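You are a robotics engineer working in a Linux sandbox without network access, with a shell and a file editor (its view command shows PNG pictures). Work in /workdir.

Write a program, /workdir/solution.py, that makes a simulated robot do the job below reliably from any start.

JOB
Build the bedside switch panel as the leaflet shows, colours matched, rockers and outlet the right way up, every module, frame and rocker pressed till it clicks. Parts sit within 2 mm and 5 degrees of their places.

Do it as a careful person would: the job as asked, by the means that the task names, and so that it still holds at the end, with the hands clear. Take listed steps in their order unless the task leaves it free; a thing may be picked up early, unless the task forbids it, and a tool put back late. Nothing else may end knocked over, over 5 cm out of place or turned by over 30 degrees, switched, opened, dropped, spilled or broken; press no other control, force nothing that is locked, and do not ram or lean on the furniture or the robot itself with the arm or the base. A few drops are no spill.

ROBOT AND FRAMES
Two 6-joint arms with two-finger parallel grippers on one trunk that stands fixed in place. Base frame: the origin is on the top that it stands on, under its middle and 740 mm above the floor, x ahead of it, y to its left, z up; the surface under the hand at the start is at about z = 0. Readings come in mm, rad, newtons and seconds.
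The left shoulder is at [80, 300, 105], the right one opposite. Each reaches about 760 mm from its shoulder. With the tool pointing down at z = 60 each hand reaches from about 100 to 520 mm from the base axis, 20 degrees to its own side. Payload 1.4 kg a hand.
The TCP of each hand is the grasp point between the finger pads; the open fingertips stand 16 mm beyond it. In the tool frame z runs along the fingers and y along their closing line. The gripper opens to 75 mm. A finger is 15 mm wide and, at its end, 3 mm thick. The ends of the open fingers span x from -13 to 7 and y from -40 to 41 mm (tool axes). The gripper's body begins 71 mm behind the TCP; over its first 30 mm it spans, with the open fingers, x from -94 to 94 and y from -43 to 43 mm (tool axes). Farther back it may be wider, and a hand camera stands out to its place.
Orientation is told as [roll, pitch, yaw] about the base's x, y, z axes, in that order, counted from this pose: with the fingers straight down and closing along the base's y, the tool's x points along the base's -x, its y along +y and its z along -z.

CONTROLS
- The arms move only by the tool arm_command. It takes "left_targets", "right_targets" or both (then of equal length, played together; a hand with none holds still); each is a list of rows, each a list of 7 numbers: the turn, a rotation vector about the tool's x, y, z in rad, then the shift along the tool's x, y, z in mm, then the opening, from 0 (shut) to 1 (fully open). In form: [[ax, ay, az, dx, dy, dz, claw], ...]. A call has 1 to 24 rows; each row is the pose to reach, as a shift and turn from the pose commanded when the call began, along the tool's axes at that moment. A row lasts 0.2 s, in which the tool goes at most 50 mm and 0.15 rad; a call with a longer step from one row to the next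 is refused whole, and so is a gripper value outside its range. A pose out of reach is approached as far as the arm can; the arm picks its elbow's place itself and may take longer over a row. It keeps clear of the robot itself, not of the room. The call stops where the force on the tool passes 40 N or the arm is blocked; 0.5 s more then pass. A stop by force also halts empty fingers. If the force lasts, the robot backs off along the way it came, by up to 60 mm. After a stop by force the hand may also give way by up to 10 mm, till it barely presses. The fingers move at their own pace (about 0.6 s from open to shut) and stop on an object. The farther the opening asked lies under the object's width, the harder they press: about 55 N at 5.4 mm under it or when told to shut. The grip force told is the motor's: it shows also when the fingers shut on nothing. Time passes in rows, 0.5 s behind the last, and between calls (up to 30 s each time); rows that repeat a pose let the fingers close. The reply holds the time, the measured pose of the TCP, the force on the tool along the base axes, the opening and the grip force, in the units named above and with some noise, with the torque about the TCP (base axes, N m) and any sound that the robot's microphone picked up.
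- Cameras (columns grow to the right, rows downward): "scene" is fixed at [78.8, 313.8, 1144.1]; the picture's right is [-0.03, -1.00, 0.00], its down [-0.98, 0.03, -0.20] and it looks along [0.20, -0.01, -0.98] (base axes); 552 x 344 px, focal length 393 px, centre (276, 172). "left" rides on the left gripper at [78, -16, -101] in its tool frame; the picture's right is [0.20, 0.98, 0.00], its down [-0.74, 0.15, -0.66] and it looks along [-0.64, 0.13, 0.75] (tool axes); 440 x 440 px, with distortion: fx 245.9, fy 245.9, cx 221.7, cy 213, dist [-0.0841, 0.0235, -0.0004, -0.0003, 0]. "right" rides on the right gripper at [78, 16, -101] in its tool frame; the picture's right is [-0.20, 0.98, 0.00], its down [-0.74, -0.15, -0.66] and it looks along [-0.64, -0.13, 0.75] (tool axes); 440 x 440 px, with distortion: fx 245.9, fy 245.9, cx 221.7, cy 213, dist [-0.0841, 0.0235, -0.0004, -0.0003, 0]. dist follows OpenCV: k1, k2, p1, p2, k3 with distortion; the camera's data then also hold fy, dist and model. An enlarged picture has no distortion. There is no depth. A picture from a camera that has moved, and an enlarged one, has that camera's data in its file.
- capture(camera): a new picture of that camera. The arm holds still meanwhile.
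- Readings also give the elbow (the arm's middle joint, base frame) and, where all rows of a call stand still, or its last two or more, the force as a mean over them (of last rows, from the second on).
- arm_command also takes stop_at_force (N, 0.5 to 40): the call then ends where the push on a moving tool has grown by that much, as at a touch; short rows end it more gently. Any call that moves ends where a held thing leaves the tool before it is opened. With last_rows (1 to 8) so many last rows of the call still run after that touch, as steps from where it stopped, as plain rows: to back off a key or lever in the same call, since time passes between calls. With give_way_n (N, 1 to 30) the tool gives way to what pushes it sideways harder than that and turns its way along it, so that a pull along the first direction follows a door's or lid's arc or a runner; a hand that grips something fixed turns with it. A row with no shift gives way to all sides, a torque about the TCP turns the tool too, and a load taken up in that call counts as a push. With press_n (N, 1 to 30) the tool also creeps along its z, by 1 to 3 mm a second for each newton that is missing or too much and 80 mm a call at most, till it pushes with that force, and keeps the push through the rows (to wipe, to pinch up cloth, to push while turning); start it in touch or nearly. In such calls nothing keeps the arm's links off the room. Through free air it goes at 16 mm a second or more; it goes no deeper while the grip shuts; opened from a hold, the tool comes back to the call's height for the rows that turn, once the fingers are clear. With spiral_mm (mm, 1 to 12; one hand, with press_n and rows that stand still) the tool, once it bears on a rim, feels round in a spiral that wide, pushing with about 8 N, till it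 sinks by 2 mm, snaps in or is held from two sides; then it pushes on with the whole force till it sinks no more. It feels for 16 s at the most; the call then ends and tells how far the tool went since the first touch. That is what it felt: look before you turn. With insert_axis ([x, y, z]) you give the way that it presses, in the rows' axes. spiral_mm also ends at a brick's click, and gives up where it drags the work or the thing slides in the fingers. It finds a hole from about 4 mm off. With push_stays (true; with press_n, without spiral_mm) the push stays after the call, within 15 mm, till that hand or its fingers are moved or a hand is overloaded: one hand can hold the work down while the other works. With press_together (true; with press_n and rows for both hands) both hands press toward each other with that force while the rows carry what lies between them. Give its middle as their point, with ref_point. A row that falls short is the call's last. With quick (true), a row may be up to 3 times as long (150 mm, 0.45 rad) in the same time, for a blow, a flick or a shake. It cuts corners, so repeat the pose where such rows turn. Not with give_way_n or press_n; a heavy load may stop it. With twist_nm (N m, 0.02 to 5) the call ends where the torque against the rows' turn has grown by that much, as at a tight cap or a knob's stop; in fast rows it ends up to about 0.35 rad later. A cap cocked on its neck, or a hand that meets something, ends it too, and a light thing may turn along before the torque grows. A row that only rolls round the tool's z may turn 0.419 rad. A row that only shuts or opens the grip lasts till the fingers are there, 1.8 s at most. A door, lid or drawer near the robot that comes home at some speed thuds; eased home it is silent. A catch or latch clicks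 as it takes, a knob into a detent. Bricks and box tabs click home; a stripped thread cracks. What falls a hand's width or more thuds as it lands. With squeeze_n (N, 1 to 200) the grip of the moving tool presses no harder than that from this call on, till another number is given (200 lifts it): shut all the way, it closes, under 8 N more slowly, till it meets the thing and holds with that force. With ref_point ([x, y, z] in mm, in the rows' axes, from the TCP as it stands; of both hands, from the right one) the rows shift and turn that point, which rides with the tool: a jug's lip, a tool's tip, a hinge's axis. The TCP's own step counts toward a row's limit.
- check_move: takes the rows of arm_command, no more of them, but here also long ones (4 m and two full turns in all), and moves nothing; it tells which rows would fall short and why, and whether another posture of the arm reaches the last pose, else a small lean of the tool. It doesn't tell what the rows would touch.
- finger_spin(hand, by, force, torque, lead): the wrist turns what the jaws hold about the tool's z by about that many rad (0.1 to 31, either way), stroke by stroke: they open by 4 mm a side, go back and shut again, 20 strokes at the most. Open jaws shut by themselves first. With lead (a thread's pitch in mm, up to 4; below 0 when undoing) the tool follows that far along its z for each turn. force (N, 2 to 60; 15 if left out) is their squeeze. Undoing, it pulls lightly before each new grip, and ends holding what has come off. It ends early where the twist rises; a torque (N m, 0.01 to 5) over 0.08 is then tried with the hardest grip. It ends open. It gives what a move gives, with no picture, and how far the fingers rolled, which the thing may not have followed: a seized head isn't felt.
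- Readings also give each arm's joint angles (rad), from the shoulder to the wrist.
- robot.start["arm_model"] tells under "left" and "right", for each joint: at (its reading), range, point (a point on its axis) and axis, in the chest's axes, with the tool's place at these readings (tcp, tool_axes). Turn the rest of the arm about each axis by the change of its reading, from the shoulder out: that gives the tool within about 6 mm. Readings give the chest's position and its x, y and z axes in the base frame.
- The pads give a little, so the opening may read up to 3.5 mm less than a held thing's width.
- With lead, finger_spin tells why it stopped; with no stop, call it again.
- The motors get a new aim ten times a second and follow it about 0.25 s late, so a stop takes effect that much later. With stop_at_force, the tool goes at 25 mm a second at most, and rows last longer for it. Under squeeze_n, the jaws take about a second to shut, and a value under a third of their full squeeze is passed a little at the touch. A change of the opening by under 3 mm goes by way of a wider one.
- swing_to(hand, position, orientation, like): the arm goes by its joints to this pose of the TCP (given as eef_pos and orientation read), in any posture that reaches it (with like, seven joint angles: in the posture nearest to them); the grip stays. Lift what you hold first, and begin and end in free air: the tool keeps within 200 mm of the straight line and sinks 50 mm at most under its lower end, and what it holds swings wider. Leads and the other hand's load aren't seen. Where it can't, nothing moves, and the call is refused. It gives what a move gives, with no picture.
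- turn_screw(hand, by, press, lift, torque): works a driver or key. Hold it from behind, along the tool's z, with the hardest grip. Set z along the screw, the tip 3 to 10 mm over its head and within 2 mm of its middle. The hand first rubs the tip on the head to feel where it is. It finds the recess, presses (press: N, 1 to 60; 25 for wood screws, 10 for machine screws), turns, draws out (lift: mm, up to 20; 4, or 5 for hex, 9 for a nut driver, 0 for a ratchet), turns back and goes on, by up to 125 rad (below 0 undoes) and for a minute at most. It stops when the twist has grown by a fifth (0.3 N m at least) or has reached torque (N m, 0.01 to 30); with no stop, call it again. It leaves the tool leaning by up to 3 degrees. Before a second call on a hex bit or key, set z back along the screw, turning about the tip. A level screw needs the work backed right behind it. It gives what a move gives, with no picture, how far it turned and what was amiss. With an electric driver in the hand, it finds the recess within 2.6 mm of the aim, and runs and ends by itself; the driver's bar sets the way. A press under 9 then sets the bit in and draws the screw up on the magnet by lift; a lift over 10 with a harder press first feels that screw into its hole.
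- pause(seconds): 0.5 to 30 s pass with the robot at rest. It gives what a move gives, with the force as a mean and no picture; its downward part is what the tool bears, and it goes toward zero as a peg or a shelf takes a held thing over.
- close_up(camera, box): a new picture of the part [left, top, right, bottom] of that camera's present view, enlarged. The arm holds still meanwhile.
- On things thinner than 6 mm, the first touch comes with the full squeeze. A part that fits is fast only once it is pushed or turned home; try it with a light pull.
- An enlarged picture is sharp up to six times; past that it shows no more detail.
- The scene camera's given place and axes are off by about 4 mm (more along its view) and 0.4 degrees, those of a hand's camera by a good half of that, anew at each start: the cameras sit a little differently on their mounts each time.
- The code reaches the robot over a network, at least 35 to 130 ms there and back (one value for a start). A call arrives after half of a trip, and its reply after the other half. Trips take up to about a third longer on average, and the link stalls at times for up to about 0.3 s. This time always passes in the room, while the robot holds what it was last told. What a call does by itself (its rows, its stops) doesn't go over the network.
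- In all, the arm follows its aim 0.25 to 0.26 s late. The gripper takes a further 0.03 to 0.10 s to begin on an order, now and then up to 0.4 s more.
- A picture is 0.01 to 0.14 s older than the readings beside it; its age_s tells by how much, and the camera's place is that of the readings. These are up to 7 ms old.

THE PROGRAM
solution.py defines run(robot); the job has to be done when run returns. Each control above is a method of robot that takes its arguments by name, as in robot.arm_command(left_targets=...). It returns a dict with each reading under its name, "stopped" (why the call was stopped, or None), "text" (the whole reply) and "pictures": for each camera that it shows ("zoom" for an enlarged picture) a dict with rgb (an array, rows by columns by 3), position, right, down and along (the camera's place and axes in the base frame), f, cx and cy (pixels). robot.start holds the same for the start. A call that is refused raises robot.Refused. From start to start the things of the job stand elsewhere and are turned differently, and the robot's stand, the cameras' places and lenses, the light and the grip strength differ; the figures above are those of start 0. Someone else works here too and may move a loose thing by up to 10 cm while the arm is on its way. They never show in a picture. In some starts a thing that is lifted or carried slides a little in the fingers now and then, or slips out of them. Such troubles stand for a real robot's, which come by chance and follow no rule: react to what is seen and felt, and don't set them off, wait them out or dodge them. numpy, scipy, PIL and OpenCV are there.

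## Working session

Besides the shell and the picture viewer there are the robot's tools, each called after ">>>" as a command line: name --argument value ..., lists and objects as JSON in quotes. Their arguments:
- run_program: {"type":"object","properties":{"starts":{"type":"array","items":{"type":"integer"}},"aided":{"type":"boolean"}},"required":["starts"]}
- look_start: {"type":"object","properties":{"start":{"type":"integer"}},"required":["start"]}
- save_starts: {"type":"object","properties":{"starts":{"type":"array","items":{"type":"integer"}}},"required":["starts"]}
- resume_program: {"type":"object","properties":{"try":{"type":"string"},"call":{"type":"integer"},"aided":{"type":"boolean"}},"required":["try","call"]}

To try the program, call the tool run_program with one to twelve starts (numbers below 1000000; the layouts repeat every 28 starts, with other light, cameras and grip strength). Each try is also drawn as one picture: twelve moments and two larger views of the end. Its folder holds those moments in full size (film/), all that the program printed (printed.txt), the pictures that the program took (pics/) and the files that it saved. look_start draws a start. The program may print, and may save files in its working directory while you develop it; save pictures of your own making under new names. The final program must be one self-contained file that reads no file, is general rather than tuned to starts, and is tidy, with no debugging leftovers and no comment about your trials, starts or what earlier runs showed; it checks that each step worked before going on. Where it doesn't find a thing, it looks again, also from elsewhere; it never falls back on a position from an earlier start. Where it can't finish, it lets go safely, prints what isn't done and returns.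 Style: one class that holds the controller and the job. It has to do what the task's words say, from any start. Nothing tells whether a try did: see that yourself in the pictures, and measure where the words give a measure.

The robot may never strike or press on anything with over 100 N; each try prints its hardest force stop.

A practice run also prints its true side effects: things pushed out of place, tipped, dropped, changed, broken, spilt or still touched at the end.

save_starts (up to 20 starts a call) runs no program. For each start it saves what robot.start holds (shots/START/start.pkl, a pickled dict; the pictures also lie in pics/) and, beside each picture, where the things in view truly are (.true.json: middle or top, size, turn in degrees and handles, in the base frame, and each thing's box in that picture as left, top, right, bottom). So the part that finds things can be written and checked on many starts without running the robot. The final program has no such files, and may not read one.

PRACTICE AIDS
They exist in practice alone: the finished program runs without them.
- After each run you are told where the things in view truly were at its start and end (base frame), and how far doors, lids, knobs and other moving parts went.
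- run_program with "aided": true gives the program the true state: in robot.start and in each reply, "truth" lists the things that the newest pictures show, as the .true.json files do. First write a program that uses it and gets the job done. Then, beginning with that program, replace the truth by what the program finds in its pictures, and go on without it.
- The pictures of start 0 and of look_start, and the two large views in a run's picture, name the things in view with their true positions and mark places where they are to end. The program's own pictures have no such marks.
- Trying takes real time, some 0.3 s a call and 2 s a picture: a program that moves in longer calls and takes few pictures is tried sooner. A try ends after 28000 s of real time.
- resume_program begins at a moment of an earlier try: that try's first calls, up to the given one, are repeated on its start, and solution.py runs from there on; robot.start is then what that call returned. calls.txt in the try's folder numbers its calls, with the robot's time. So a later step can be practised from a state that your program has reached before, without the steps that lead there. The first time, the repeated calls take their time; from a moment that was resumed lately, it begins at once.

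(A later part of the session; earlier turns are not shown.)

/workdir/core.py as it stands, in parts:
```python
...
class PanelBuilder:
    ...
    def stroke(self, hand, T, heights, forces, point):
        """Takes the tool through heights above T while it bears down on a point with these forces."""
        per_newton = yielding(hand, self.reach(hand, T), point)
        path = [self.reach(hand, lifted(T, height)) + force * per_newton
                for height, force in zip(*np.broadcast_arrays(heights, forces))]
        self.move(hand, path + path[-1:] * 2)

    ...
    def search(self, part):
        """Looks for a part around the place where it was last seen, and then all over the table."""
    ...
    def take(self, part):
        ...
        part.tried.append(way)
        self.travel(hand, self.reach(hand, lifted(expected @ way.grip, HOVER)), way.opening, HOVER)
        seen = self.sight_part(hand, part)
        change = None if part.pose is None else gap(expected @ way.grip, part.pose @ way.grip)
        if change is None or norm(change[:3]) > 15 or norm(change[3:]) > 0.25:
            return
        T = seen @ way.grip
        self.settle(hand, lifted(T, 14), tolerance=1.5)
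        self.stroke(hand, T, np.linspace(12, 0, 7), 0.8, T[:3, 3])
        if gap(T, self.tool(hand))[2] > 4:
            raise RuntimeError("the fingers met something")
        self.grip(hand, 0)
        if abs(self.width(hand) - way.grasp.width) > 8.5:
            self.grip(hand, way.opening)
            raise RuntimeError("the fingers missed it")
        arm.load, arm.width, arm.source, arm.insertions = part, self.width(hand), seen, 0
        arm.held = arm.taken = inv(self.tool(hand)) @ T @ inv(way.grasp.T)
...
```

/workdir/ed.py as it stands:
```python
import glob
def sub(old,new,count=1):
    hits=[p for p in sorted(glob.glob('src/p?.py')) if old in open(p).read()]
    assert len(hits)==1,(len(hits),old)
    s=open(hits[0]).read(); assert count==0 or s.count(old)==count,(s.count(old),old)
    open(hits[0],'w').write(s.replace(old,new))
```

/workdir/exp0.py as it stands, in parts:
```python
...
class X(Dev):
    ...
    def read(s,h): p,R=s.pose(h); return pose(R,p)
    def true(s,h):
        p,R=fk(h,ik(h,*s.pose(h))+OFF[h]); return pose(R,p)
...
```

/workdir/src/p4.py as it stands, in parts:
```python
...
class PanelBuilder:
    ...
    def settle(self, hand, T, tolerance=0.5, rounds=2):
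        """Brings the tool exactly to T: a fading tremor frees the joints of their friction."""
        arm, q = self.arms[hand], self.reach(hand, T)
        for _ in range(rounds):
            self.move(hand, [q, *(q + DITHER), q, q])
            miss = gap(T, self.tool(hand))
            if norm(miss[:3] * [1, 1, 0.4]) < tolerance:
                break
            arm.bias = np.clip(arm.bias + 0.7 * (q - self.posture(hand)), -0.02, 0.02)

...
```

```bash
cd /workdir && cat stats.py | head -40; cat > a.py <<'EOF'
import re,glob,sys,collections,numpy as np
S=collections.defaultdict(list)
for d in sorted(glob.glob('runs/%s_*'%sys.argv[1])):
    cur=None
    for l in open(d+'/dev.txt'):
        m=re.search(r'^ *\d+ +\d+ (take) (\w+) ?(\w*)',l)
        if m: cur='frame' if m[2]=='frame' else m[3] or 'module'
        m=re.search(r'travelled \w+ \[.*\] \[(.*)\]',l)
        if m: at=m[1]
        m=re.search(r'stroke to h 0.0 F 0.8: at \[(.*?)\]',l)
        if m:
            g=np.array(m[1].split(),float); S[cur].append(g)
            if g[2]<-3.5 or np.hypot(*g[:2])>3.5: print(d[-3:],cur,g,at)
for k,a in S.items(): a=np.array(a); print(k,len(a),np.percentile(a[:,2],[0,5,25,50,75,95,100]).round(1),np.percentile(np.hypot(a[:,0],a[:,1]),[50,90,100]).round(1))
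EOF
python3 a.py 036
```

```text
import re,sys,glob,collections,numpy as np
np.set_printoptions(precision=1,suppress=True,linewidth=170)
S=collections.defaultdict(list)
for f in sorted(glob.glob(f'runs/{sys.argv[1]}*/dev.txt')):
    kind=None; n=0; L=open(f).read().split('\n')
    for i,l in enumerate(L):
        m=re.search(r' take (.*)',l)
        if m: name=m[1]; kind='module' if 'module' in name or 'outlet' in name else 'frame' if 'frame' in name else 'rocker'
        if ' insert ' in l: n=0
        if ' line_up ' in l:
            n+=1
            if n>1: print(f[5:-8],l[:12],name,'line_up no',n)
        m=re.search(r'held off \[(.*)\] \[(.*)\]',l)
        if m: S['held '+kind].append(np.array((m[1]+' '+m[2]).split(),float))
        m=re.search(r'stroke to h (\S+) F (\S+): at \[(.*?)\]',l)
        if m and m[2] in('3.0','22.0','30.0','24.0'): S['stroke %s h%s F%s'%(kind,m[1],m[2])].append(np.array(m[3].split(),float))
        m=re.search(r'recognise .* (\d\.\d\d) .*err (\S+) (\S+) (\S+)deg',l)
        if m and kind: S['hover '+kind].append(np.array([10*float(m[1]),*m.groups()[1:]],float))
        if '!' in l and "{'heard': 'snap'}" not in l and 'stops so far' not in l: print(f[5:-8],l[:150])
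for k in sorted(S):
    a=np.array(S[k]); print(k,len(a),'mean',a.mean(0),'min',a.min(0),'max',a.max(0))
104 rocker [ 0.2  3.8 -1.2]  139. -141.   50.
t81 module [-1.6 -0.9 -5.2] 496. 565.  63.
t81 module [-2.1 -1.4 -6.8] 431. 627.  67.
t83 rocker [-0.5  3.9 -3.9] 165. -65.  68.
t91 module [-3.8 -3.  -8.3] 516. 668.  64.
t97 rocker [-2.3  2.5 -4.8]  292. -184.   40.
t97 rocker [-2.7  4.7 -5.8]  348. -152.   38.
t98 frame [-2.4  1.3 -5.3] 473.  34.  44.
module 100 [-8.3 -2.  -0.5  0.4  0.9  1.8  2.6] [1.1 2.2 4.8]
frame 51 [-5.3 -1.2  0.2  1.   1.6  2.1  3. ] [0.9 1.5 2.7]
rocker 99 [-5.8 -1.4 -0.2  0.6  1.2  1.9  2.9] [1.2 2.5 5.4]
```

```bash
cd /workdir && python3 - <<'EOF'
from ed import sub
sub("self.stroke(hand, T, np.linspace(12, 0, 7), 0.8, T[:3, 3])","self.stroke(hand, T, np.linspace(12, -1.2, 7), 0.2, T[:3, 3])")
s=open('stats.py').read().replace("in('3.0','22.0','30.0','24.0')","in('3.0',) or m[1]=='3.0'").replace("'held '+kind","'held '+kind")
open('stats.py','w').write(s)
EOF
python3 stats.py 036 | cut -c1-175
```

```text
Traceback (most recent call last):
  File "/workdir/stats.py", line 16, in <module>
    if m and m[2] in('3.0',) or m[1]=='3.0': S['stroke %s h%s F%s'%(kind,m[1],m[2])].append(np.array(m[3].split(),float))
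                                ~^^^
TypeError: 'NoneType' object is not subscriptable
```

```bash
cd /workdir && sed -i "s/if m and m\[2\] in('3.0',) or m\[1\]=='3.0':/if m and (m[2]=='3.0' or m[1]=='3.0'):/" stats.py && python3 stats.py 036 | sed -E 's/ +/ /g' | cut -c1-175
```

```text
036_start104 540 1300 ! arm_command {'stopped': 'stopped in row 4 (right hand): the held thing left the tool; the commanded pose is now the measured one', 's
036_start80 443 1031 green rocker line_up no 2
036_start82 588 1357 ! arm_command {'left hand out of reach, approached as far as the arm can': "row 3 (row 3: the arm would meet the robot's body; short by 5
036_start83 343 763 ! arm_command {'stopped': 'stopped in row 1 (left hand): the held thing left the tool; the commanded pose is now the measured one', 'stop
036_start83 530 1224 ! arm_command {'stopped': 'stopped in row 8 (left hand): the held thing left the tool; the commanded pose is now the measured one', 'st
036_start89 177 372 ! arm_command {'stopped': 'stopped in row 2 (left hand): the held thing left the tool; the commanded pose is now the measured one', 'st
036_start97 413 936 ! arm_command {'stopped': 'stopped in row 1 (right hand): the held thing left the tool; the commanded pose is now the measured one', 's
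036_start98 299 673 ! arm_command {'stopped': 'stopped in row 7 (left hand): the held thing left the tool; the commanded pose is now the measured one', 'st
held frame 208 mean [-0. -0. 0.4 0.1 0.1 -0. ] min [-2.9 -2.3 -5.8 -0.6 -0.7 -0.4] max [ 2.4 4.1 21.5 1. 1. 0.9]
held module 354 mean [-0.2 -0.1 -0. 0.1 0.2 0. ] min [ -7.6 -1.3 -6. -2.2 -2. -14.3] max [3. 4.5 3.3 2.6 2.1 0.9]
held rocker 315 mean [-0.2 -0.1 0.3 0.1 0.2 -0. ] min [-14.7 -3. -3.5 -4.5 -5.9 -1.5] max [22. 2.7 8.4 1. 17.1 2.2]
hover frame 55 mean [19.3 -0.1 -0.7 -0. ] min [15.9 -5.2 -2.9 -1.1] max [22.5 2.5 3.8 0.8]
hover module 112 mean [19.7 -1. -0.2 -0.1] min [14.4 -7.4 -6.5 -1.7] max [24.6 3.2 6.5 0.9]
hover rocker 127 mean [19.1 0.4 -1.2 -2.7] min [ 13.2 -4.3 -6.5 -177.5] max [ 23.3 4.2 4.3 178.3]
stroke frame h-3.0 F3.0 1 mean [-5.8 0.4 -3.4] min [-5.8 0.4 -3.4] max [-5.8 0.4 -3.4]
stroke frame h2.0 F3.0 36 mean [-0.2 -0.2 1.3] min [-1.1 -1.3 -0.3] max [1.2 1.4 2.9]
stroke frame h7.0 F3.0 12 mean [-0.2 -0.1 6.1] min [-1.2 -0.8 4.8] max [0.7 1. 8.4]
stroke module h-3.0 F3.0 27 mean [-0.7 -0.7 1.4] min [-5.1 -4.1 -1.5] max [1.9 2.6 4.9]
stroke module h14.5 F3.0 72 mean [-0.2 0. 13.8] min [-1.5 -1. 9. ] max [ 1.1 1.8 16.4]
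stroke rocker h-3.0 F3.0 34 mean [-0.3 0.3 2.4] min [-3.9 -3. -1.6] max [3.5 7.2 6.6]
stroke rocker h0.0 F3.0 51 mean [-0.2 0.1 0.7] min [-1.8 -2.5 -1.3] max [1. 1.7 7.2]
stroke rocker h3.0 F0.5 12 mean [0.3 0. 3.5] min [-0.8 -0.6 0.9] max [1.2 0.6 4.7]
```

```bash
cd /workdir && cat > flow.sh <<'EOF'
#!/bin/bash
# flow.sh RUN from to : condensed log
grep -E " (take|put_down|insert|search|hunt|note|raised|way|press|inspect|!|held off|grip|lose|remove|REFUSED) ?" runs/$1/dev.txt | grep -v "'heard': 'snap'" | awk -v a=$2 -v b=$3 '$1>=a && $1<=b' | sed -E 's/ +/ /g' | cut -c1-${W:-125}
EOF
chmod +x flow.sh; ./flow.sh 036_start83 335 385; echo; ./flow.sh 036_start83 525 680 | grep -v "grip "
```

```text
 336 750 note frame 2 2.00 (436 69 0 0deg up 1.00) err -0.8 0.6 0.0deg foot 0 tilt 0
 339 759 grip 0 -> 17.3
 339 759 lose frame 2 [437.55 68.31 3.64]
 341 761 held off [ 0.9 4.1 21.5] [-0.5 -0.2 0.9]
 341 761 lose frame 2 [437.96 100.57 30. ]
 341 761 search frame 2
 343 763 ! arm_command {'stopped': 'stopped in row 1 (left hand): the held thing left the tool; the commanded pose is now the
 343 763 raised RuntimeError('left arm: stopped in row 1 (left hand): the held thing left the tool; the commanded pose is now
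 343 763 search frame 2
 351 772 note frame 2 2.06 (438 76 0 -1deg up 1.00) err 0.6 3.4 0.1deg foot 0 tilt 0
 351 772 take frame 2
 351 772 way left z [ 0. 0. -1.] y [ 1. -0. 0.] at [-33. -0. 22.] open 39 effort 0.3 rest 0.3
 356 786 note frame 2 1.96 (437 73 0 -1deg up 1.00) err 0.2 0.5 0.1deg foot 0 tilt 0
 359 796 grip 0 -> 17.6
 359 796 lose frame 2 [437.47 72.94 5.13]
 361 798 held off [ 0.5 -1. 1. ] [ 0.3 0.3 -0.1]
 361 798 insert left (-43 0 52)
 364 802 held off [ 0.1 -0.3 1.4] [0.8 0.1 0.1]
 367 814 held off [ 0. -1. 1.3] [1. 0.2 0.1]
 370 827 held off [ 0.3 -0.9 1.2] [ 0.8 0.3 -0.1]
 373 839 held off [ 0.2 -0.5 1.1] [0.8 0.4 0. ]
 375 846 held off [ 0.2 -0.5 1.3] [0.9 0.4 0.1]
 377 855 grip 26.1 -> 26.6
 378 856 press frame 2

 526 1219 lose green rocker [132.6 -76.86 8.53]
 528 1221 held off [ 1.2 -0.5 -0.3] [ 0.5 -0.3 -0.1]
 528 1221 insert left (-118 0 60)
 530 1224 ! arm_command {'stopped': 'stopped in row 8 (left hand): the held thing left the tool; the commanded pose is now th
 530 1224 raised RuntimeError('left arm: stopped in row 8 (left hand): the held thing left the tool; the commanded pose is no
 530 1224 raised RuntimeError('left arm: stopped in row 8 (left hand): the held thing left the tool; the commanded pose is no
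 530 1224 lose green rocker [155.38 -51.64 30. ]
 530 1224 search green rocker
 535 1231 hunt v107 green rocker [155.38 -51.64 30. ] 150
 536 1231 note green rocker 2.01 (135 -69 22 -136deg up -0.43) err 4.2 3.9 38.4deg foot 0 tilt 90
 536 1231 take green rocker
 536 1231 way left z [-0.76 0.64 -0. ] y [-0. 0. 1.] at [15. -7. 5.] open 30 effort 18.0 rest 16.6
 540 1246 note green rocker 1.36 (131 -72 16 -172deg up -0.02) err 0.9 0.3 1.9deg foot 0 tilt 90
 540 1246 take green rocker
 540 1246 way left z [-1. -0. -0.] y [-0. -1. 0.] at [15. 0. 6.] open 64 effort 17.3 rest 17.3
 544 1253 note green rocker 1.32 (130 -75 15 -173deg up -0.02) err -0.4 -2.5 0.9deg foot 0 tilt 90
 547 1263 lose green rocker [134.57 -74.55 15.19]
 549 1265 held off [ 0.2 -0.5 1. ] [0.1 0.4 0.1]
 549 1265 put_down left (168 4 11) (168 4 11)
 554 1279 take green rocker
 554 1279 way right z [-0.66 -0. -0.75] y [ 0. 1. -0.] at [14. 0. 14.] open 64 effort 10.5 rest 8.0
 561 1294 note green rocker 1.44 (168 8 14 113deg up 0.14) err 0.3 2.5 1.4deg foot 0 tilt 90
 565 1310 lose green rocker [170.32 3.45 14.57]
 567 1311 held off [-3.6 -2.1 -0.4] [ 0.6 -1. -0.3]
 567 1311 put_down right (135 -72 2) (135 -71 -0)
 574 1332 take green rocker
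 574 1332 way left z [ 0. 0. -1.] y [0. 1. 0.] at [ 0. -0. 20.] open 64 effort 3.6 rest 3.6
 582 1350 hunt v115 green rocker [135. -70.89 5. ] 100
 583 1350 note green rocker 1.62 (137 -74 10 114deg up -0.83) err 1.8 -4.8 178.3deg foot 0 tilt 180
 583 1350 take green rocker
 583 1350 way left z [-0.52 -0. 0.85] y [ 0. -1. -0.] at [ 7. -0. -9.] open 64 effort 19.3 rest 19.1
 587 1358 note green rocker 1.45 (137 -75 14 0deg up -1.00) err 0.7 -2.8 64.3deg foot 0 tilt 180
 587 1358 take green rocker
 587 1358 way right z [-0.52 -0. 0.85] y [ 0. -1. -0.] at [ 7. 0. -9.] open 64 effort 20.7 rest 19.0
 594 1376 note green rocker 1.76 (138 -70 13 -86deg up -1.00) err 1.7 2.3 -21.6deg foot 0 tilt 180
 598 1391 lose green rocker [137.67 -69.69 8.28]
 600 1393 held off [ 3.2 2.4 -0.3] [-0.2 0.2 -0.5]
 600 1393 put_down right (172 -75 13) (172 -76 11)
 606 1410 take green rocker
 606 1410 way right z [-0.85 -0. -0.52] y [-0. -1. 0.] at [14. 0. 12.] open 64 effort 10.2 rest 8.3
 610 1417 note green rocker 1.69 (171 -78 28 -68deg up -0.00) err -0.2 2.9 -177.4deg foot 0 tilt 90
 610 1417 take green rocker
 610 1417 way left z [-0.66 0. -0.75] y [-0. 1. -0.] at [14. -0. 14.] open 64 effort 13.5 rest 11.0
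 617 1434 note green rocker 1.65 (171 -81 14 -68deg up -0.00) err 0.1 -0.7 -176.6deg foot 0 tilt 90
 620 1443 lose green rocker [169.09 -76.66 14.07]
 622 1445 held off [-7.3 -1.2 -1.7] [ 0.5 -2.7 0.4]
 622 1445 put_down left (170 68 2) (170 69 -0)
 628 1463 take green rocker
 628 1463 way right z [-0.39 0. -0.92] y [-0. -1. 0.] at [ 4. 0. 21.] open 64 effort 6.0 rest 4.8
 635 1479 note green rocker 2.07 (174 80 0 -112deg up 1.00) err 2.8 9.3 -0.5deg foot 0 tilt 0
 639 1494 lose green rocker [170.47 74.92 9.94]
 641 1496 held off [-2.8 1.3 0.1] [-0.9 -0.5 0.9]
 641 1496 insert right (-118 0 60)
 644 1500 held off [-2.6 0.7 0.2] [-0.8 0.6 1.2]
 647 1511 held off [-2.4 0.8 0. ] [-0.3 0.7 1. ]
 650 1523 held off [-2.6 0.6 0.2] [-0.2 0.7 0.9]
 653 1534 held off [-2.3 0.6 0.3] [-0.2 0.7 1. ]
 656 1545 held off [-2.6 0.5 0.3] [-0.3 0.5 1. ]
 659 1557 held off [-2.7 1. 0.4] [-0.3 0.5 0.9]
 662 1565 press green rocker
 678 1590 press green rocker
 679 1591 inspect right green rocker
 680 1591 note green rocker 1.81 (303 110 65 -87deg up 1.00) err 1.0 0.7 0.3deg foot 64 tilt 1
 680 1591 take green rocker
 680 1591 way left z [ 0.2 -0. -0.98] y [0. 1. 0.] at [-2. -0. 21.] open 64 effort 8.2 rest 6.3
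```

```bash
cd /workdir && cat > det.sh <<'EOF'
#!/bin/bash
# det.sh RUN from to : detailed log
grep -Ev "${X:-likeness|box |fit |look v}" runs/$1/dev.txt | awk -v a=$2 -v b=$3 '$1>=a && $1<=b' | sed -E 's/ +/ /g' | sed -E 's/\] \[ ?-?[0-9.]+ -?[0-9.]+ -?[0-9.]+ ?\] force/] F/' | cut -c1-${W:-125}
EOF
chmod +x det.sh; X="likeness|look v|held off" ./det.sh 036_start83 644 722 | grep -v "stroke to h 0.5 F [2-9]\."
```

```text
 644 1500 fit v125 n424 score 0.62 len 228 step [-2.4 0.3 0.2] [-1. 1.3 -0.7]
 644 1500 fit v125 n424 score 0.62 len 228 step [-2.4 0.2 0.2] [-1.2 1.4 -0.8]
 644 1500 fit v125 n21158 score 0.57 len 1053 step [-0.5 0.9 1.9] [ 1.1 0.4 -0.3]
 644 1500 box (308 -6 0 -88deg up 1.00) err 1.7 1.1 -0.0deg foot 0 tilt 0 errs [ 0.2 0.6 0.6 -1. -1.9 -0. 0. 0.4] [-2. 3. 4.]
 644 1500 line_up right (-118 0 60) (307 -5 -0)
 646 1511 settled miss [-0. 0.3 -0.2] [-0.1 -0.2 0.1] bias [ 0 6 -20 10 2 -4]
 647 1511 fit v126 n424 score 0.53 len 233 step [-2.5 -0. 0.3] [-1.1 0.8 -0.8]
 647 1511 fit v126 n424 score 0.51 len 236 step [-2.5 -0.2 0.4] [-1.8 0.5 -1.1]
 647 1511 fit v126 n21158 score 0.60 len 981 step [-0.9 0.3 0. ] [-0.1 0.3 0. ]
 649 1523 settled miss [-0. -1. -0.1] [-0.2 0. 0.1] bias [ 0 8 -18 8 3 -6]
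 650 1523 fit v127 n424 score 0.52 len 226 step [-2.3 0.2 0.2] [-1.1 0.6 -0.7]
 650 1523 fit v127 n424 score 0.49 len 226 step [-2.3 -0.1 0.4] [-2.1 0.3 -0.9]
 650 1523 fit v127 n21158 score 0.58 len 987 step [0.1 0. 0. ] [-0. -0. 0.]
 652 1534 settled miss [ 0.5 -1.6 -0. ] [-0. 0. -0.1] bias [ 0 8 -20 10 2 -5]
 653 1534 fit v128 n424 score 0.52 len 227 step [-2.3 0.1 0.1] [-1.1 0.7 -0.7]
 653 1534 fit v128 n424 score 0.50 len 227 step [-2.3 -0.3 0.3] [-2.2 0.3 -0.9]
 653 1534 fit v128 n21158 score 0.58 len 999 step [-0.2 0.1 -0.1] [ 0. 0. -0.]
 655 1545 settled miss [-0.9 -0.1 -1.9] [-0.2 0.3 -0.2] bias [ -1 6 -20 12 2 -2]
 656 1545 fit v129 n424 score 0.52 len 226 step [-2.2 0.3 0.2] [-1. 0.8 -0.7]
 656 1545 fit v129 n424 score 0.50 len 226 step [-2.2 0.2 0.3] [-1.7 0.5 -1.1]
 656 1545 fit v129 n21158 score 0.58 len 976 step [ 0.7 -0.4 -0. ] [ 0. -0. -0.1]
 658 1557 settled miss [-0.5 -1.6 1. ] [-0.1 0.3 -0. ] bias [ -1 8 -20 9 1 -4]
 659 1557 fit v130 n424 score 0.53 len 239 step [-2.6 0.4 0.2] [-1. 0.7 -0.7]
 659 1557 fit v130 n424 score 0.51 len 239 step [-2.6 0.4 0.2] [-1.5 0.6 -0.9]
 659 1557 fit v130 n21158 score 0.58 len 976 step [-0.4 0.2 0.1] [-0. 0. 0.1]
 660 1562 stroke to h 0.0 F 3.0: at [-0.5 -2.5 3.1] F [1.9, 2.3, 4.7] w 43.2
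 660 1562 release right (304 105 81) (306 -5 -0)
 661 1563 grip 51.7 -> 51.2
 662 1565 stroke to h 18.0 F 0.0: at [ 0.6 -0.3 17.5] F [1.6, 1.9, 1.3] w 51.3
 662 1565 press green rocker
 662 1565 approach green rocker (306 -5 -0)
 664 1571 settled miss [-0.5 0.4 -3.1] [-0.3 0.2 -0.1] bias [ -1 8 -20 9 1 -4]
 665 1574 stroke to h 2.0 F 0.0: at [-1.4 0.6 3.6] F [0.5, -0.9, 1.0] w 7.6
 665 1574 bear_down right (304 108 87) [303.03 112.12 60.64]
 666 1575 stroke to h 0.5 F 1.5: at [-0.3 0. 2.9] F [0.7, 0.4, 3.5] w 7.6
 673 1584 stroke to h 0.5 F 12.0: at [-0.6 -0.3 0.7] F [-0.5, 1.3, 13.3] w 7.5
 674 1585 stroke to h 0.5 F 16.0: at [-0.6 -1.1 -0.1] F [-0.2, 0.7, 15.1] w 7.5
 675 1586 stroke to h 0.5 F 21.0: at [-1.8 -2. -2.5] F [-0.2, 0.0, 20.8] w 7.5
 676 1587 stroke to h 0.5 F 26.0: at [-2.5 -3.2 -4.5] F [-0.7, 0.7, 24.5] w 7.5
 677 1589 stroke to h 0.0 F 0.5: at [0. 0.8 3.2] F [-1.6, -1.7, -0.8] w 7.6
 678 1590 stroke to h 16.0 F 0.0: at [-0.5 1.1 16.1] F [-0.3, -1.2, -0.6] w 7.6
 678 1590 press green rocker
 678 1590 approach green rocker (308 -6 0)
 679 1591 inspect right green rocker
 680 1591 fit v131 n21158 score 0.54 len 1118 step [-1.8 1.7 -0.1] [0.4 0.5 0.1]
 680 1591 box (308 -5 0 -88deg up 1.00) err 1.7 1.7 0.1deg foot 0 tilt 0 errs [ 0.1 0.6 0.5 -0.8 -2. 0.1 0.1 0.4] [-1. 3. 3.]
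 680 1591 fit v131 n424 score 0.49 len 259 step [ 0.2 -2.5 4.3] [1.7 0.3 1.4]
 680 1591 fit v131 n424 score 0.48 len 259 step [-0.1 -0.4 0.3] [ 0.9 0.4 -0.2]
 680 1591 recognise green rocker 1.81 (303 110 65 -87deg up 1.00) err 1.0 0.7 0.3deg foot 64 tilt 1
 680 1591 note green rocker 1.81 (303 110 65 -87deg up 1.00) err 1.0 0.7 0.3deg foot 64 tilt 1
 680 1591 take green rocker
 680 1591 way left z [ 0.2 -0. -0.98] y [0. 1. 0.] at [-2. -0. 21.] open 64 effort 8.2 rest 6.3
 682 1599 travelled right [ 0. -0.45 -0.7 -0.12 0. 0. ] [ 224. -303. 486.]
 684 1603 travelled left [-0.67 0.13 0.15 -0.39 -0.19 -0.78] [303. 113. 113.]
 685 1603 fit v132 n424 score 0.53 len 233 step [-0.5 -0.6 -1.9] [-2.4 0.5 -0.7]
 685 1603 fit v132 n424 score 0.52 len 234 step [ 0. -0.1 -0.1] [-0.5 0.3 0.8]
 685 1603 recognise green rocker 1.88 (303 109 63 -87deg up 1.00) err 0.6 0.2 0.3deg foot 64 tilt 1
 685 1603 note green rocker 1.88 (303 109 63 -87deg up 1.00) err 0.6 0.2 0.3deg foot 64 tilt 1
 687 1614 settled miss [0.1 1.1 0.4] [ 0. -0.2 -0.1] bias [ 4 -1 -2 1 0 -5]
 688 1617 stroke to h 0.0 F 0.8: at [0.9 1.5 1.5] F [-0.4, 0.0, 1.0] w 64.3
 689 1618 grip 0 -> 43.1
 689 1618 lose green rocker [302.57 109.23 68.1 ]
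 690 1620 stroke to h 24.0 F 0.0: at [ 1. 1.1 22.3] F [0.0, 0.5, -1.4] w 43.1
 691 1620 fit v133 n424 score 0.63 len 231 step [ 0.4 0. -0.4] [ 0. 0. -0.1]
 691 1620 fit v133 n424 score 0.63 len 231 step [ 0.4 -0. -0.4] [ 0. 0.1 -0.1]
 691 1620 deliver left green rocker
 691 1620 insert left (-118 0 60)
 693 1623 travelled left [-0.65 0.11 0.18 -0.41 -0.2 -0.82] [304. 115. 110.]
 694 1623 fit v134 n424 score 0.64 len 231 step [ 0.6 0.1 -0.9] [ 0. 0. -0.1]
 694 1623 fit v134 n424 score 0.64 len 232 step [ 0.6 0. -1. ] [-0. 0.1 -0.2]
 694 1623 fit v134 n21158 score 0.59 len 3084 step [-0.5 -0.7 -0.9] [-0.1 0.3 0.2]
 694 1623 box (308 -6 0 -88deg up 1.00) err 1.5 1.3 0.1deg foot 0 tilt 0 errs [-0.4 -0.3 0.4 -0.2 2.8 -2.9 0.1 0.3] [ 0. -6. 
 694 1623 line_up left (-118 0 60) (307 -6 -1)
 696 1635 settled miss [ 0.2 -0.4 0.2] [-0. 0.2 0.2] bias [ 1 0 0 -2 0 1]
 697 1635 fit v135 n424 score 0.54 len 231 step [ 0.5 0.3 -0.6] [-0. 0. 0.]
 697 1635 fit v135 n424 score 0.55 len 230 step [ 0.5 0.3 -0.6] [-0.1 0. 0.1]
 697 1635 fit v135 n21158 score 0.58 len 2928 step [-0.9 -1.2 0.2] [-0.2 0.1 -0.1]
 699 1646 settled miss [-0.9 0. 0. ] [ 0. 0.1 -0.1] bias [ 1 2 -4 0 1 1]
 700 1646 fit v136 n424 score 0.55 len 230 step [ 0.6 0.2 -0.5] [-0. -0. 0.1]
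 700 1646 fit v136 n424 score 0.55 len 230 step [ 0.7 0.2 -0.5] [-0.1 -0.1 0.2]
 700 1646 fit v136 n21158 score 0.58 len 2948 step [ 0. -0.1 -0. ] [ 0. -0. -0.]
 701 1652 settled miss [-0.1 -0.1 0.1] [0. 0.1 0.2] bias [ 1 2 -4 0 1 1]
 702 1652 fit v137 n424 score 0.55 len 230 step [ 0.6 0.3 -0.7] [ 0.1 -0.1 0.1]
 702 1652 fit v137 n424 score 0.55 len 230 step [ 0.7 0.2 -0.8] [ 0. -0.2 0.2]
 702 1652 fit v137 n21158 score 0.58 len 2884 step [0.1 0.3 0.1] [-0. 0. 0.]
 703 1657 stroke to h 0.0 F 3.0: at [ 0.6 -0.1 3.2] F [0.4, -1.3, 4.7] w 43.1
 703 1657 release left (303 114 81) (306 -7 -1)
 704 1658 grip 51.6 -> 52.1
 705 1660 stroke to h 18.0 F 0.0: at [ 0.4 0.2 17.5] F [0.0, -0.5, -0.9] w 52.1
 705 1660 press green rocker
 705 1660 approach green rocker (306 -7 -1)
 707 1666 settled miss [-0.1 -0.3 0.2] [0.1 0. 0. ] bias [ 1 2 -4 0 1 1]
 708 1669 stroke to h 2.0 F 0.0: at [ 0.9 -1. 4.7] F [0.0, -0.2, 0.2] w 7.1
 708 1669 bear_down left (303 110 84) [302.62 110.74 58.99]
 709 1670 stroke to h 0.5 F 1.5: at [ 0.8 -0.6 1.3] F [-0.3, 0.0, 0.1] w 7.1
 712 1674 ! arm_command {'heard': 'snap'}
 713 1675 stroke to h 0.0 F 0.5: at [ 0.4 -1.2 -0.5] F [0.4, -0.4, 0.5] w 7.4
 714 1677 stroke to h 16.0 F 0.0: at [ 0.3 -1.3 13.7] F [3.1, -2.4, 1.3] w 7.4
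 714 1677 take blue rocker
 714 1677 way right z [-0.2 0. -0.98] y [-0. -1. 0.] at [ 2. 0. 21.] open 64 effort 4.4 rest 1.9
 716 1682 travelled left [ 0. -0.45 -0.7 -0.12 0. 0. ] [224. 301. 480.]
 718 1686 travelled right [ 0.46 -0.52 0.93 -0.43 -0.16 -1.51] [ 181. -228. 48.]
 719 1686 fit v138 n424 score 0.60 len 287 step [-2.9 -6.7 1.7] [-0.4 0.2 0.1]
 719 1686 recognise blue rocker 2.02 (175 -234 2 121deg up 1.00) err 1.0 1.6 0.5deg foot 0 tilt 0
 719 1686 note blue rocker 2.02 (175 -236 0 121deg up 1.00) err 1.4 0.2 0.5deg foot 0 tilt 0
 721 1697 settled miss [0.7 0.1 1.4] [ 0. -0.2 0.1] bias [ 5 1 -11 6 5 -8]
 722 1700 stroke to h 0.0 F 0.8: at [ 0.9 -1.1 1.2] F [-0.4, -0.5, -0.5] w 64.1
```

```bash
cd /workdir && grep -E "travelled right|settled|travelled left" runs/036_start83/dev.txt | sed -E 's/ +/ /g' | awk '/travelled right/{h="R"; q=$0; next} /travelled left/{h="L"; next} h=="R"{print}' | cut -c1-100 | head -40; for d in runs/036_*; do grep -h "bias" $d/dev.txt | sed -E 's/.*bias \[//; s/\]//' | python3 -c "
import sys,numpy as np
a=np.array([[int(x) for x in l.split()] for l in sys.stdin]); print('$d'[-3:],np.percentile(np.abs(a),[50,100],axis=0).astype(int).tolist())"; done
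```

```text
 278 615 settled miss [ 0.3 -0.1 -0.3] [-0.2 0.1 0. ] bias [0 0 0 0 0 0]
 288 643 settled miss [ 0.8 -0.6 -2.1] [0.1 0.3 0. ] bias [ 2 -3 -4 5 0 -1]
 290 649 settled miss [-0.5 0. -0. ] [-0.2 -0.1 0. ] bias [ 2 -3 -4 5 0 -1]
 395 898 settled miss [ 1.1 -0.7 1.9] [ 0.1 -0.2 0.2] bias [ 0 5 -16 9 1 -1]
 404 919 settled miss [ 0.1 -0.7 -0.8] [-0.2 0.1 -0. ] bias [ 2 5 -15 7 -4 -4]
 406 925 settled miss [-0.4 0. 0.5] [-0.2 -0.1 0.1] bias [ 2 5 -15 7 -4 -4]
 412 940 settled miss [-0.1 -0.5 0.1] [-0.2 -0.2 0.2] bias [ 2 5 -15 7 -4 -4]
 426 969 settled miss [0.6 0.6 0.5] [-0.1 -0.1 -0.1] bias [ 3 1 -6 6 0 -6]
 435 991 settled miss [-0.8 0.4 -0.6] [-0.1 0. 0. ] bias [ 3 3 -10 6 1 -5]
 437 997 settled miss [-0.2 -0.3 0.3] [ 0. -0.1 -0. ] bias [ 3 3 -10 6 1 -5]
 439 1003 settled miss [0.1 0. 0.3] [-0.1 0.1 0.1] bias [ 3 3 -10 6 1 -5]
 442 1014 settled miss [-0.2 0.6 0.1] [-0. 0. 0.] bias [ 3 1 -9 5 3 -6]
 445 1027 settled miss [1.1 0. 1.3] [ 0. -0. -0.3] bias [ 4 1 -7 4 3 -5]
 451 1041 settled miss [0. 1.3 0.4] [ 0.1 -0.1 0. ] bias [ 4 1 -7 4 3 -5]
 463 1061 settled miss [ 1.1 0.2 -0.2] [ 0.2 -0. 0.2] bias [ 4 1 -7 4 3 -5]
 506 1172 settled miss [ 1.4 -0.3 0.5] [-0.1 0.1 0.1] bias [ 7 1 -5 6 4 -8]
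 563 1306 settled miss [-1. -1. 0.1] [-0.1 0.1 0. ] bias [ 2 -1 -8 3 0 -6]
 596 1387 settled miss [-0.6 -0.2 0.8] [-0.2 0.2 0.1] bias [ 9 0 -11 3 2 -14]
 637 1490 settled miss [-0.6 1. 0.6] [-0.1 0.2 -0. ] bias [ 2 3 -15 6 1 -5]
 646 1511 settled miss [-0. 0.3 -0.2] [-0.1 -0.2 0.1] bias [ 0 6 -20 10 2 -4]
 649 1523 settled miss [-0. -1. -0.1] [-0.2 0. 0.1] bias [ 0 8 -18 8 3 -6]
 652 1534 settled miss [ 0.5 -1.6 -0. ] [-0. 0. -0.1] bias [ 0 8 -20 10 2 -5]
 655 1545 settled miss [-0.9 -0.1 -1.9] [-0.2 0.3 -0.2] bias [ -1 6 -20 12 2 -2]
 658 1557 settled miss [-0.5 -1.6 1. ] [-0.1 0.3 -0. ] bias [ -1 8 -20 9 1 -4]
 664 1571 settled miss [-0.5 0.4 -3.1] [-0.3 0.2 -0.1] bias [ -1 8 -20 9 1 -4]
 721 1697 settled miss [0.7 0.1 1.4] [ 0. -0.2 0.1] bias [ 5 1 -11 6 5 -8]
 731 1726 settled miss [ 0.2 -0.8 -0.9] [-0.2 0.2 -0. ] bias [ 2 8 -20 10 3 -6]
 734 1737 settled miss [-0.6 -2.3 0.7] [-0.3 0. -0.2] bias [ 0 9 -20 12 4 -4]
 737 1749 settled miss [-1.3 -0.2 -0.8] [-0.1 0.2 -0.1] bias [ -2 9 -20 10 3 0]
 740 1760 settled miss [ 0.2 -0.2 0.1] [ 0.2 -0.1 0.1] bias [ -2 5 -19 9 4 -2]
 750 1783 settled miss [ 0.6 -0.6 -0.2] [ 0.1 0.1 -0.2] bias [ 4 2 -9 2 3 -9]
 759 1805 settled miss [-0.7 0.6 1. ] [ 0.1 0. -0.1] bias [ 0 5 -18 6 2 -3]
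 762 1817 settled miss [-0.3 -0.9 -3. ] [-0.2 0.1 -0.2] bias [ 0 8 -20 12 4 -4]
 765 1828 settled miss [-1.9 -0.7 -0.5] [-0.3 0.2 -0. ] bias [ -3 9 -20 9 5 1]
 767 1834 settled miss [ 0.3 -0.2 -0. ] [0. 0.1 0.1] bias [ -3 9 -20 9 5 1]
 777 1858 settled miss [ 1.3 -0.5 -0.2] [-0. -0. 0.] bias [ 2 3 -9 5 3 -4]
 787 1883 settled miss [-1.6 0.4 0.9] [-0. -0. -0.1] bias [ 0 5 -17 7 5 -1]
 789 1889 settled miss [ 0.1 -0.3 0.6] [-0. -0. 0.3] bias [ 0 5 -17 7 5 -1]
 795 1902 settled miss [ 0.6 -0.4 -0.2] [-0. -0.1 0.2] bias [ 0 5 -17 7 5 -1]
102 [[1, 1, 2, 2, 1, 1], [4, 4, 6, 6, 6, 5]]
104 [[1, 2, 2, 2, 1, 1], [4, 5, 11, 8, 4, 6]]
106 [[0, 1, 2, 2, 1, 1], [1, 4, 7, 9, 3, 3]]
t80 [[1, 3, 2, 1, 1, 1], [3, 6, 4, 4, 3, 3]]
t81 [[1, 3, 1, 1, 1, 1], [3, 5, 15, 8, 3, 3]]
t82 [[1, 3, 4, 2, 2, 1], [5, 8, 11, 9, 5, 5]]
t83 [[1, 3, 4, 3, 2, 2], [9, 9, 20, 12, 5, 14]]
t86 [[1, 2, 2, 3, 1, 1], [5, 5, 6, 6, 3, 5]]
t89 [[1, 1, 2, 2, 1, 2], [3, 4, 6, 6, 4, 5]]
t91 [[1, 2, 3, 3, 1, 1], [6, 8, 8, 6, 4, 6]]
t97 [[3, 2, 1, 1, 2, 1], [8, 18, 20, 20, 5, 8]]
t98 [[1, 1, 2, 1, 1, 1], [4, 7, 9, 6, 5, 8]]
```

```bash
cd /workdir && sed -i 's/self.posture(hand)), -0.02, 0.02)/self.posture(hand)), -0.04, 0.04)/' src/p4.py && grep -E "travelled|settled" runs/036_start97/dev.txt | sed -E 's/ +/ /g' | awk '/travelled right/{h="R"; q=$0; next} /travelled left/{h="L"; next} h=="R"{print q; print; q=""}' | grep . | cut -c1-100 | head -30; python3 - <<'EOF'
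import json,glob
for s in (13,20,26,18,24):
    for f in glob.glob('/workdir/shots/%d/pics/*.true.json'%s):
        d=json.load(open(f)); d=d if isinstance(d,list) else d.get('things',d)
        for t in d:
            if isinstance(t,dict) and t.get('name')=='leaflet': print(s,{k:v for k,v in t.items() if k in('centre','size','yaw','tilt','foot_top_z')}); break
        else: continue
        break
EOF
```

```text
 381 869 travelled right [ 0.69 0.69 -0.38 -0.33 0.01 0.85] [405. -61. 44.]
 383 875 settled miss [-0.5 -0.2 1.1] [-0. 0.1 -0.1] bias [0 0 0 0 0 0]
 389 885 travelled right [ 1.05 0.43 -0.2 -0.25 0.01 0.46] [253. -9. 101.]
 391 891 settled miss [ 0. -0.4 -0.2] [-0.1 0.2 -0. ] bias [0 0 0 0 0 0]
 397 904 settled miss [-1. -0.1 -0.7] [-0.1 0.1 0.1] bias [0 0 0 0 0 0]
 404 918 travelled right [ 0.13 0.38 0.11 -0.52 0.01 0.25] [ 383. -267. 45.]
 406 923 settled miss [-0.7 0.1 -0.5] [-0.1 0.2 0.1] bias [0 0 0 0 0 0]
 583 1344 travelled right [ 0.32 0.49 0.06 -1.27 -0.12 -0.18] [ 547. -150. 48.]
 585 1349 settled miss [-0.4 -0.3 -0.9] [-0.1 0.2 -0.2] bias [0 0 0 0 0 0]
```

```bash
cd /workdir && grep -E "travelled|settled|take |insert " runs/036_start97/dev.txt | sed -E 's/ +/ /g' | awk '$1>=415' | cut -c1-100 | head -50; python3 - <<'EOF'
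import json,glob
f=glob.glob('/workdir/shots/13/**/*.true.json',recursive=True); print(f[:1]); d=json.load(open(f[0])); print(str(d)[:300])
EOF
```

```text
 418 948 travelled right [-0.02 -0.21 0.01 -0.25 0.86 -1.83] [ 335. -150. 334.]
 420 948 take red rocker
 423 958 travelled right [ 0. -0.45 -0.7 -0.12 0. 0. ] [ 226. -300. 478.]
 426 966 travelled left [-1.41 0.08 0.47 -0.62 -0.03 -1.74] [161. 15. 44.]
 429 977 settled miss [-1.4 0.4 0.5] [-0.2 0.1 -0.2] bias [ 7 -1 -6 4 3 0]
 433 983 insert left (-140 0 60)
 436 990 travelled left [-0.38 -0.16 0.48 -0.38 -0.01 -1.17] [289. 257. 100.]
 439 1002 settled miss [ 0.2 0.2 -0.4] [-0. -0.1 -0. ] bias [ 5 3 -9 2 1 1]
 441 1007 settled miss [ 0. 0.4 -0.1] [0.1 0. 0. ] bias [ 5 3 -9 2 1 1]
 447 1021 settled miss [-0.2 0.4 0.2] [ 0.1 0.2 -0. ] bias [ 5 3 -9 2 1 1]
 454 1031 take green rocker
 458 1039 travelled left [-1.15 0.87 -0.72 -0.63 0.07 0.26] [ 292. -184. 40.]
 461 1050 settled miss [-1.2 -0.1 -2.1] [ 0.2 0.1 -0.1] bias [ 8 6 -12 4 2 -2]
 468 1065 travelled left [ 0.33 0.16 0.37 -0.64 -0.41 -1.46] [378. 375. 41.]
 471 1071 take green rocker
 475 1081 travelled left [ 0.38 0.17 0.37 -0.61 -0.03 1.63] [381. 367. 45.]
 478 1092 settled miss [ 0.2 1.3 -0. ] [-0.2 0.3 0.2] bias [ 4 4 -13 11 -1 6]
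 482 1098 insert left (-118 0 60)
 484 1101 travelled left [-0.04 -0.21 0.5 -0.35 -0.04 1.63] [289. 239. 106.]
 487 1113 settled miss [ 0.4 -0.2 -0.3] [-0.1 0. 0.1] bias [ 3 4 -10 4 -1 8]
 489 1118 settled miss [ 0.2 -0.1 -0.3] [-0. -0.1 0.1] bias [ 3 4 -10 4 -1 8]
 495 1133 settled miss [-0.1 -0.1 -0.4] [-0.1 0.3 0.1] bias [ 3 4 -10 4 -1 8]
 502 1144 take blue rocker
 507 1159 travelled left [-1.27 0.73 -0.45 -0.35 -0.03 -1.66] [ 248. -127. 40.]
 510 1170 settled miss [-0.6 -0.2 -1.6] [ 0. -0.1 0.2] bias [ 6 3 -16 7 3 2]
 517 1187 travelled left [ 0.25 0.34 0.14 -0.56 -0.03 0.17] [385. 368. 48.]
 520 1193 take blue rocker
 523 1199 travelled left [ 0.09 0.23 0.3 -0.6 -0.03 -1.23] [382. 366. 46.]
 526 1210 settled miss [0.3 0.7 1. ] [ 0.1 -0.1 0.1] bias [ 4 1 -11 7 1 4]
 530 1216 insert left (-54 0 60)
 532 1220 travelled left [-0.68 -0.01 0.34 -0.39 -0.02 -0.88] [286. 172. 101.]
 535 1231 settled miss [-0.2 0.5 0.4] [-0.1 -0. -0.1] bias [ 4 5 -14 4 1 4]
 537 1237 settled miss [-0.5 -0. 0.3] [ 0.1 -0.1 0. ] bias [ 4 5 -14 4 1 4]
 541 1244 take yellow rocker
 544 1249 travelled left [-1.22 1.07 -0.96 -0.23 0.37 -1.63] [ 348. -152. 38.]
 547 1260 settled miss [-1.2 3. -5.8] [0.9 0.4 0.1] bias [ 7 18 -20 20 5 -1]
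 554 1275 travelled left [-0.1 0.53 0.08 -0.36 0.35 -0.94] [385. 359. 39.]
 557 1281 take yellow rocker
 560 1285 travelled left [ 0.09 0.23 0.3 -0.6 -0.03 -1.23] [378. 365. 43.]
 563 1296 settled miss [-0.7 0.7 -0.9] [-0.1 0.5 -0.1] bias [ 3 6 -13 11 1 3]
 567 1302 insert left (-32 0 60)
 569 1306 travelled left [-0.73 0.05 0.26 -0.37 -0.03 -0.83] [286. 150. 104.]
 572 1317 settled miss [-1.2 0.2 -0.5] [ 0.1 0.2 -0.1] bias [ 5 5 -15 5 3 1]
 574 1323 settled miss [ 0.2 0.1 -0. ] [-0.1 0.1 -0. ] bias [ 5 5 -15 5 3 1]
 578 1331 take grey rocker
 580 1337 travelled left [ 0. -0.45 -0.7 -0.12 0. 0. ] [229. 300. 460.]
 583 1344 travelled right [ 0.32 0.49 0.06 -1.27 -0.12 -0.18] [ 547. -150. 48.]
 585 1349 settled miss [-0.4 -0.3 -0.9] [-0.1 0.2 -0.2] bias [0 0 0 0 0 0]
 592 1364 travelled right [ 1.28 -0.24 0.93 -1.4 0.18 0.2 ] [133. -1. 41.]
 595 1370 take grey rocker
['/workdir/shots/13/pics/000_scene.true.json']
{'time_s': 0.0, 'things': [{'name': 'switch box', 'centre': [285.0, 119.0, 26.0], 'size': [380.0, 120.0, 52.0], 'yaw': -92.0, 'tilt': 0, 'foot_top_z': [0.0, 52.0], 'box': [248, 157, 302, 210]}, {'name': 'red switch module', 'centre': [235.0, 358.0, 18.0], 'size': [22.0, 45.0, 36.0], 'yaw': 33.0, 'ti
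```

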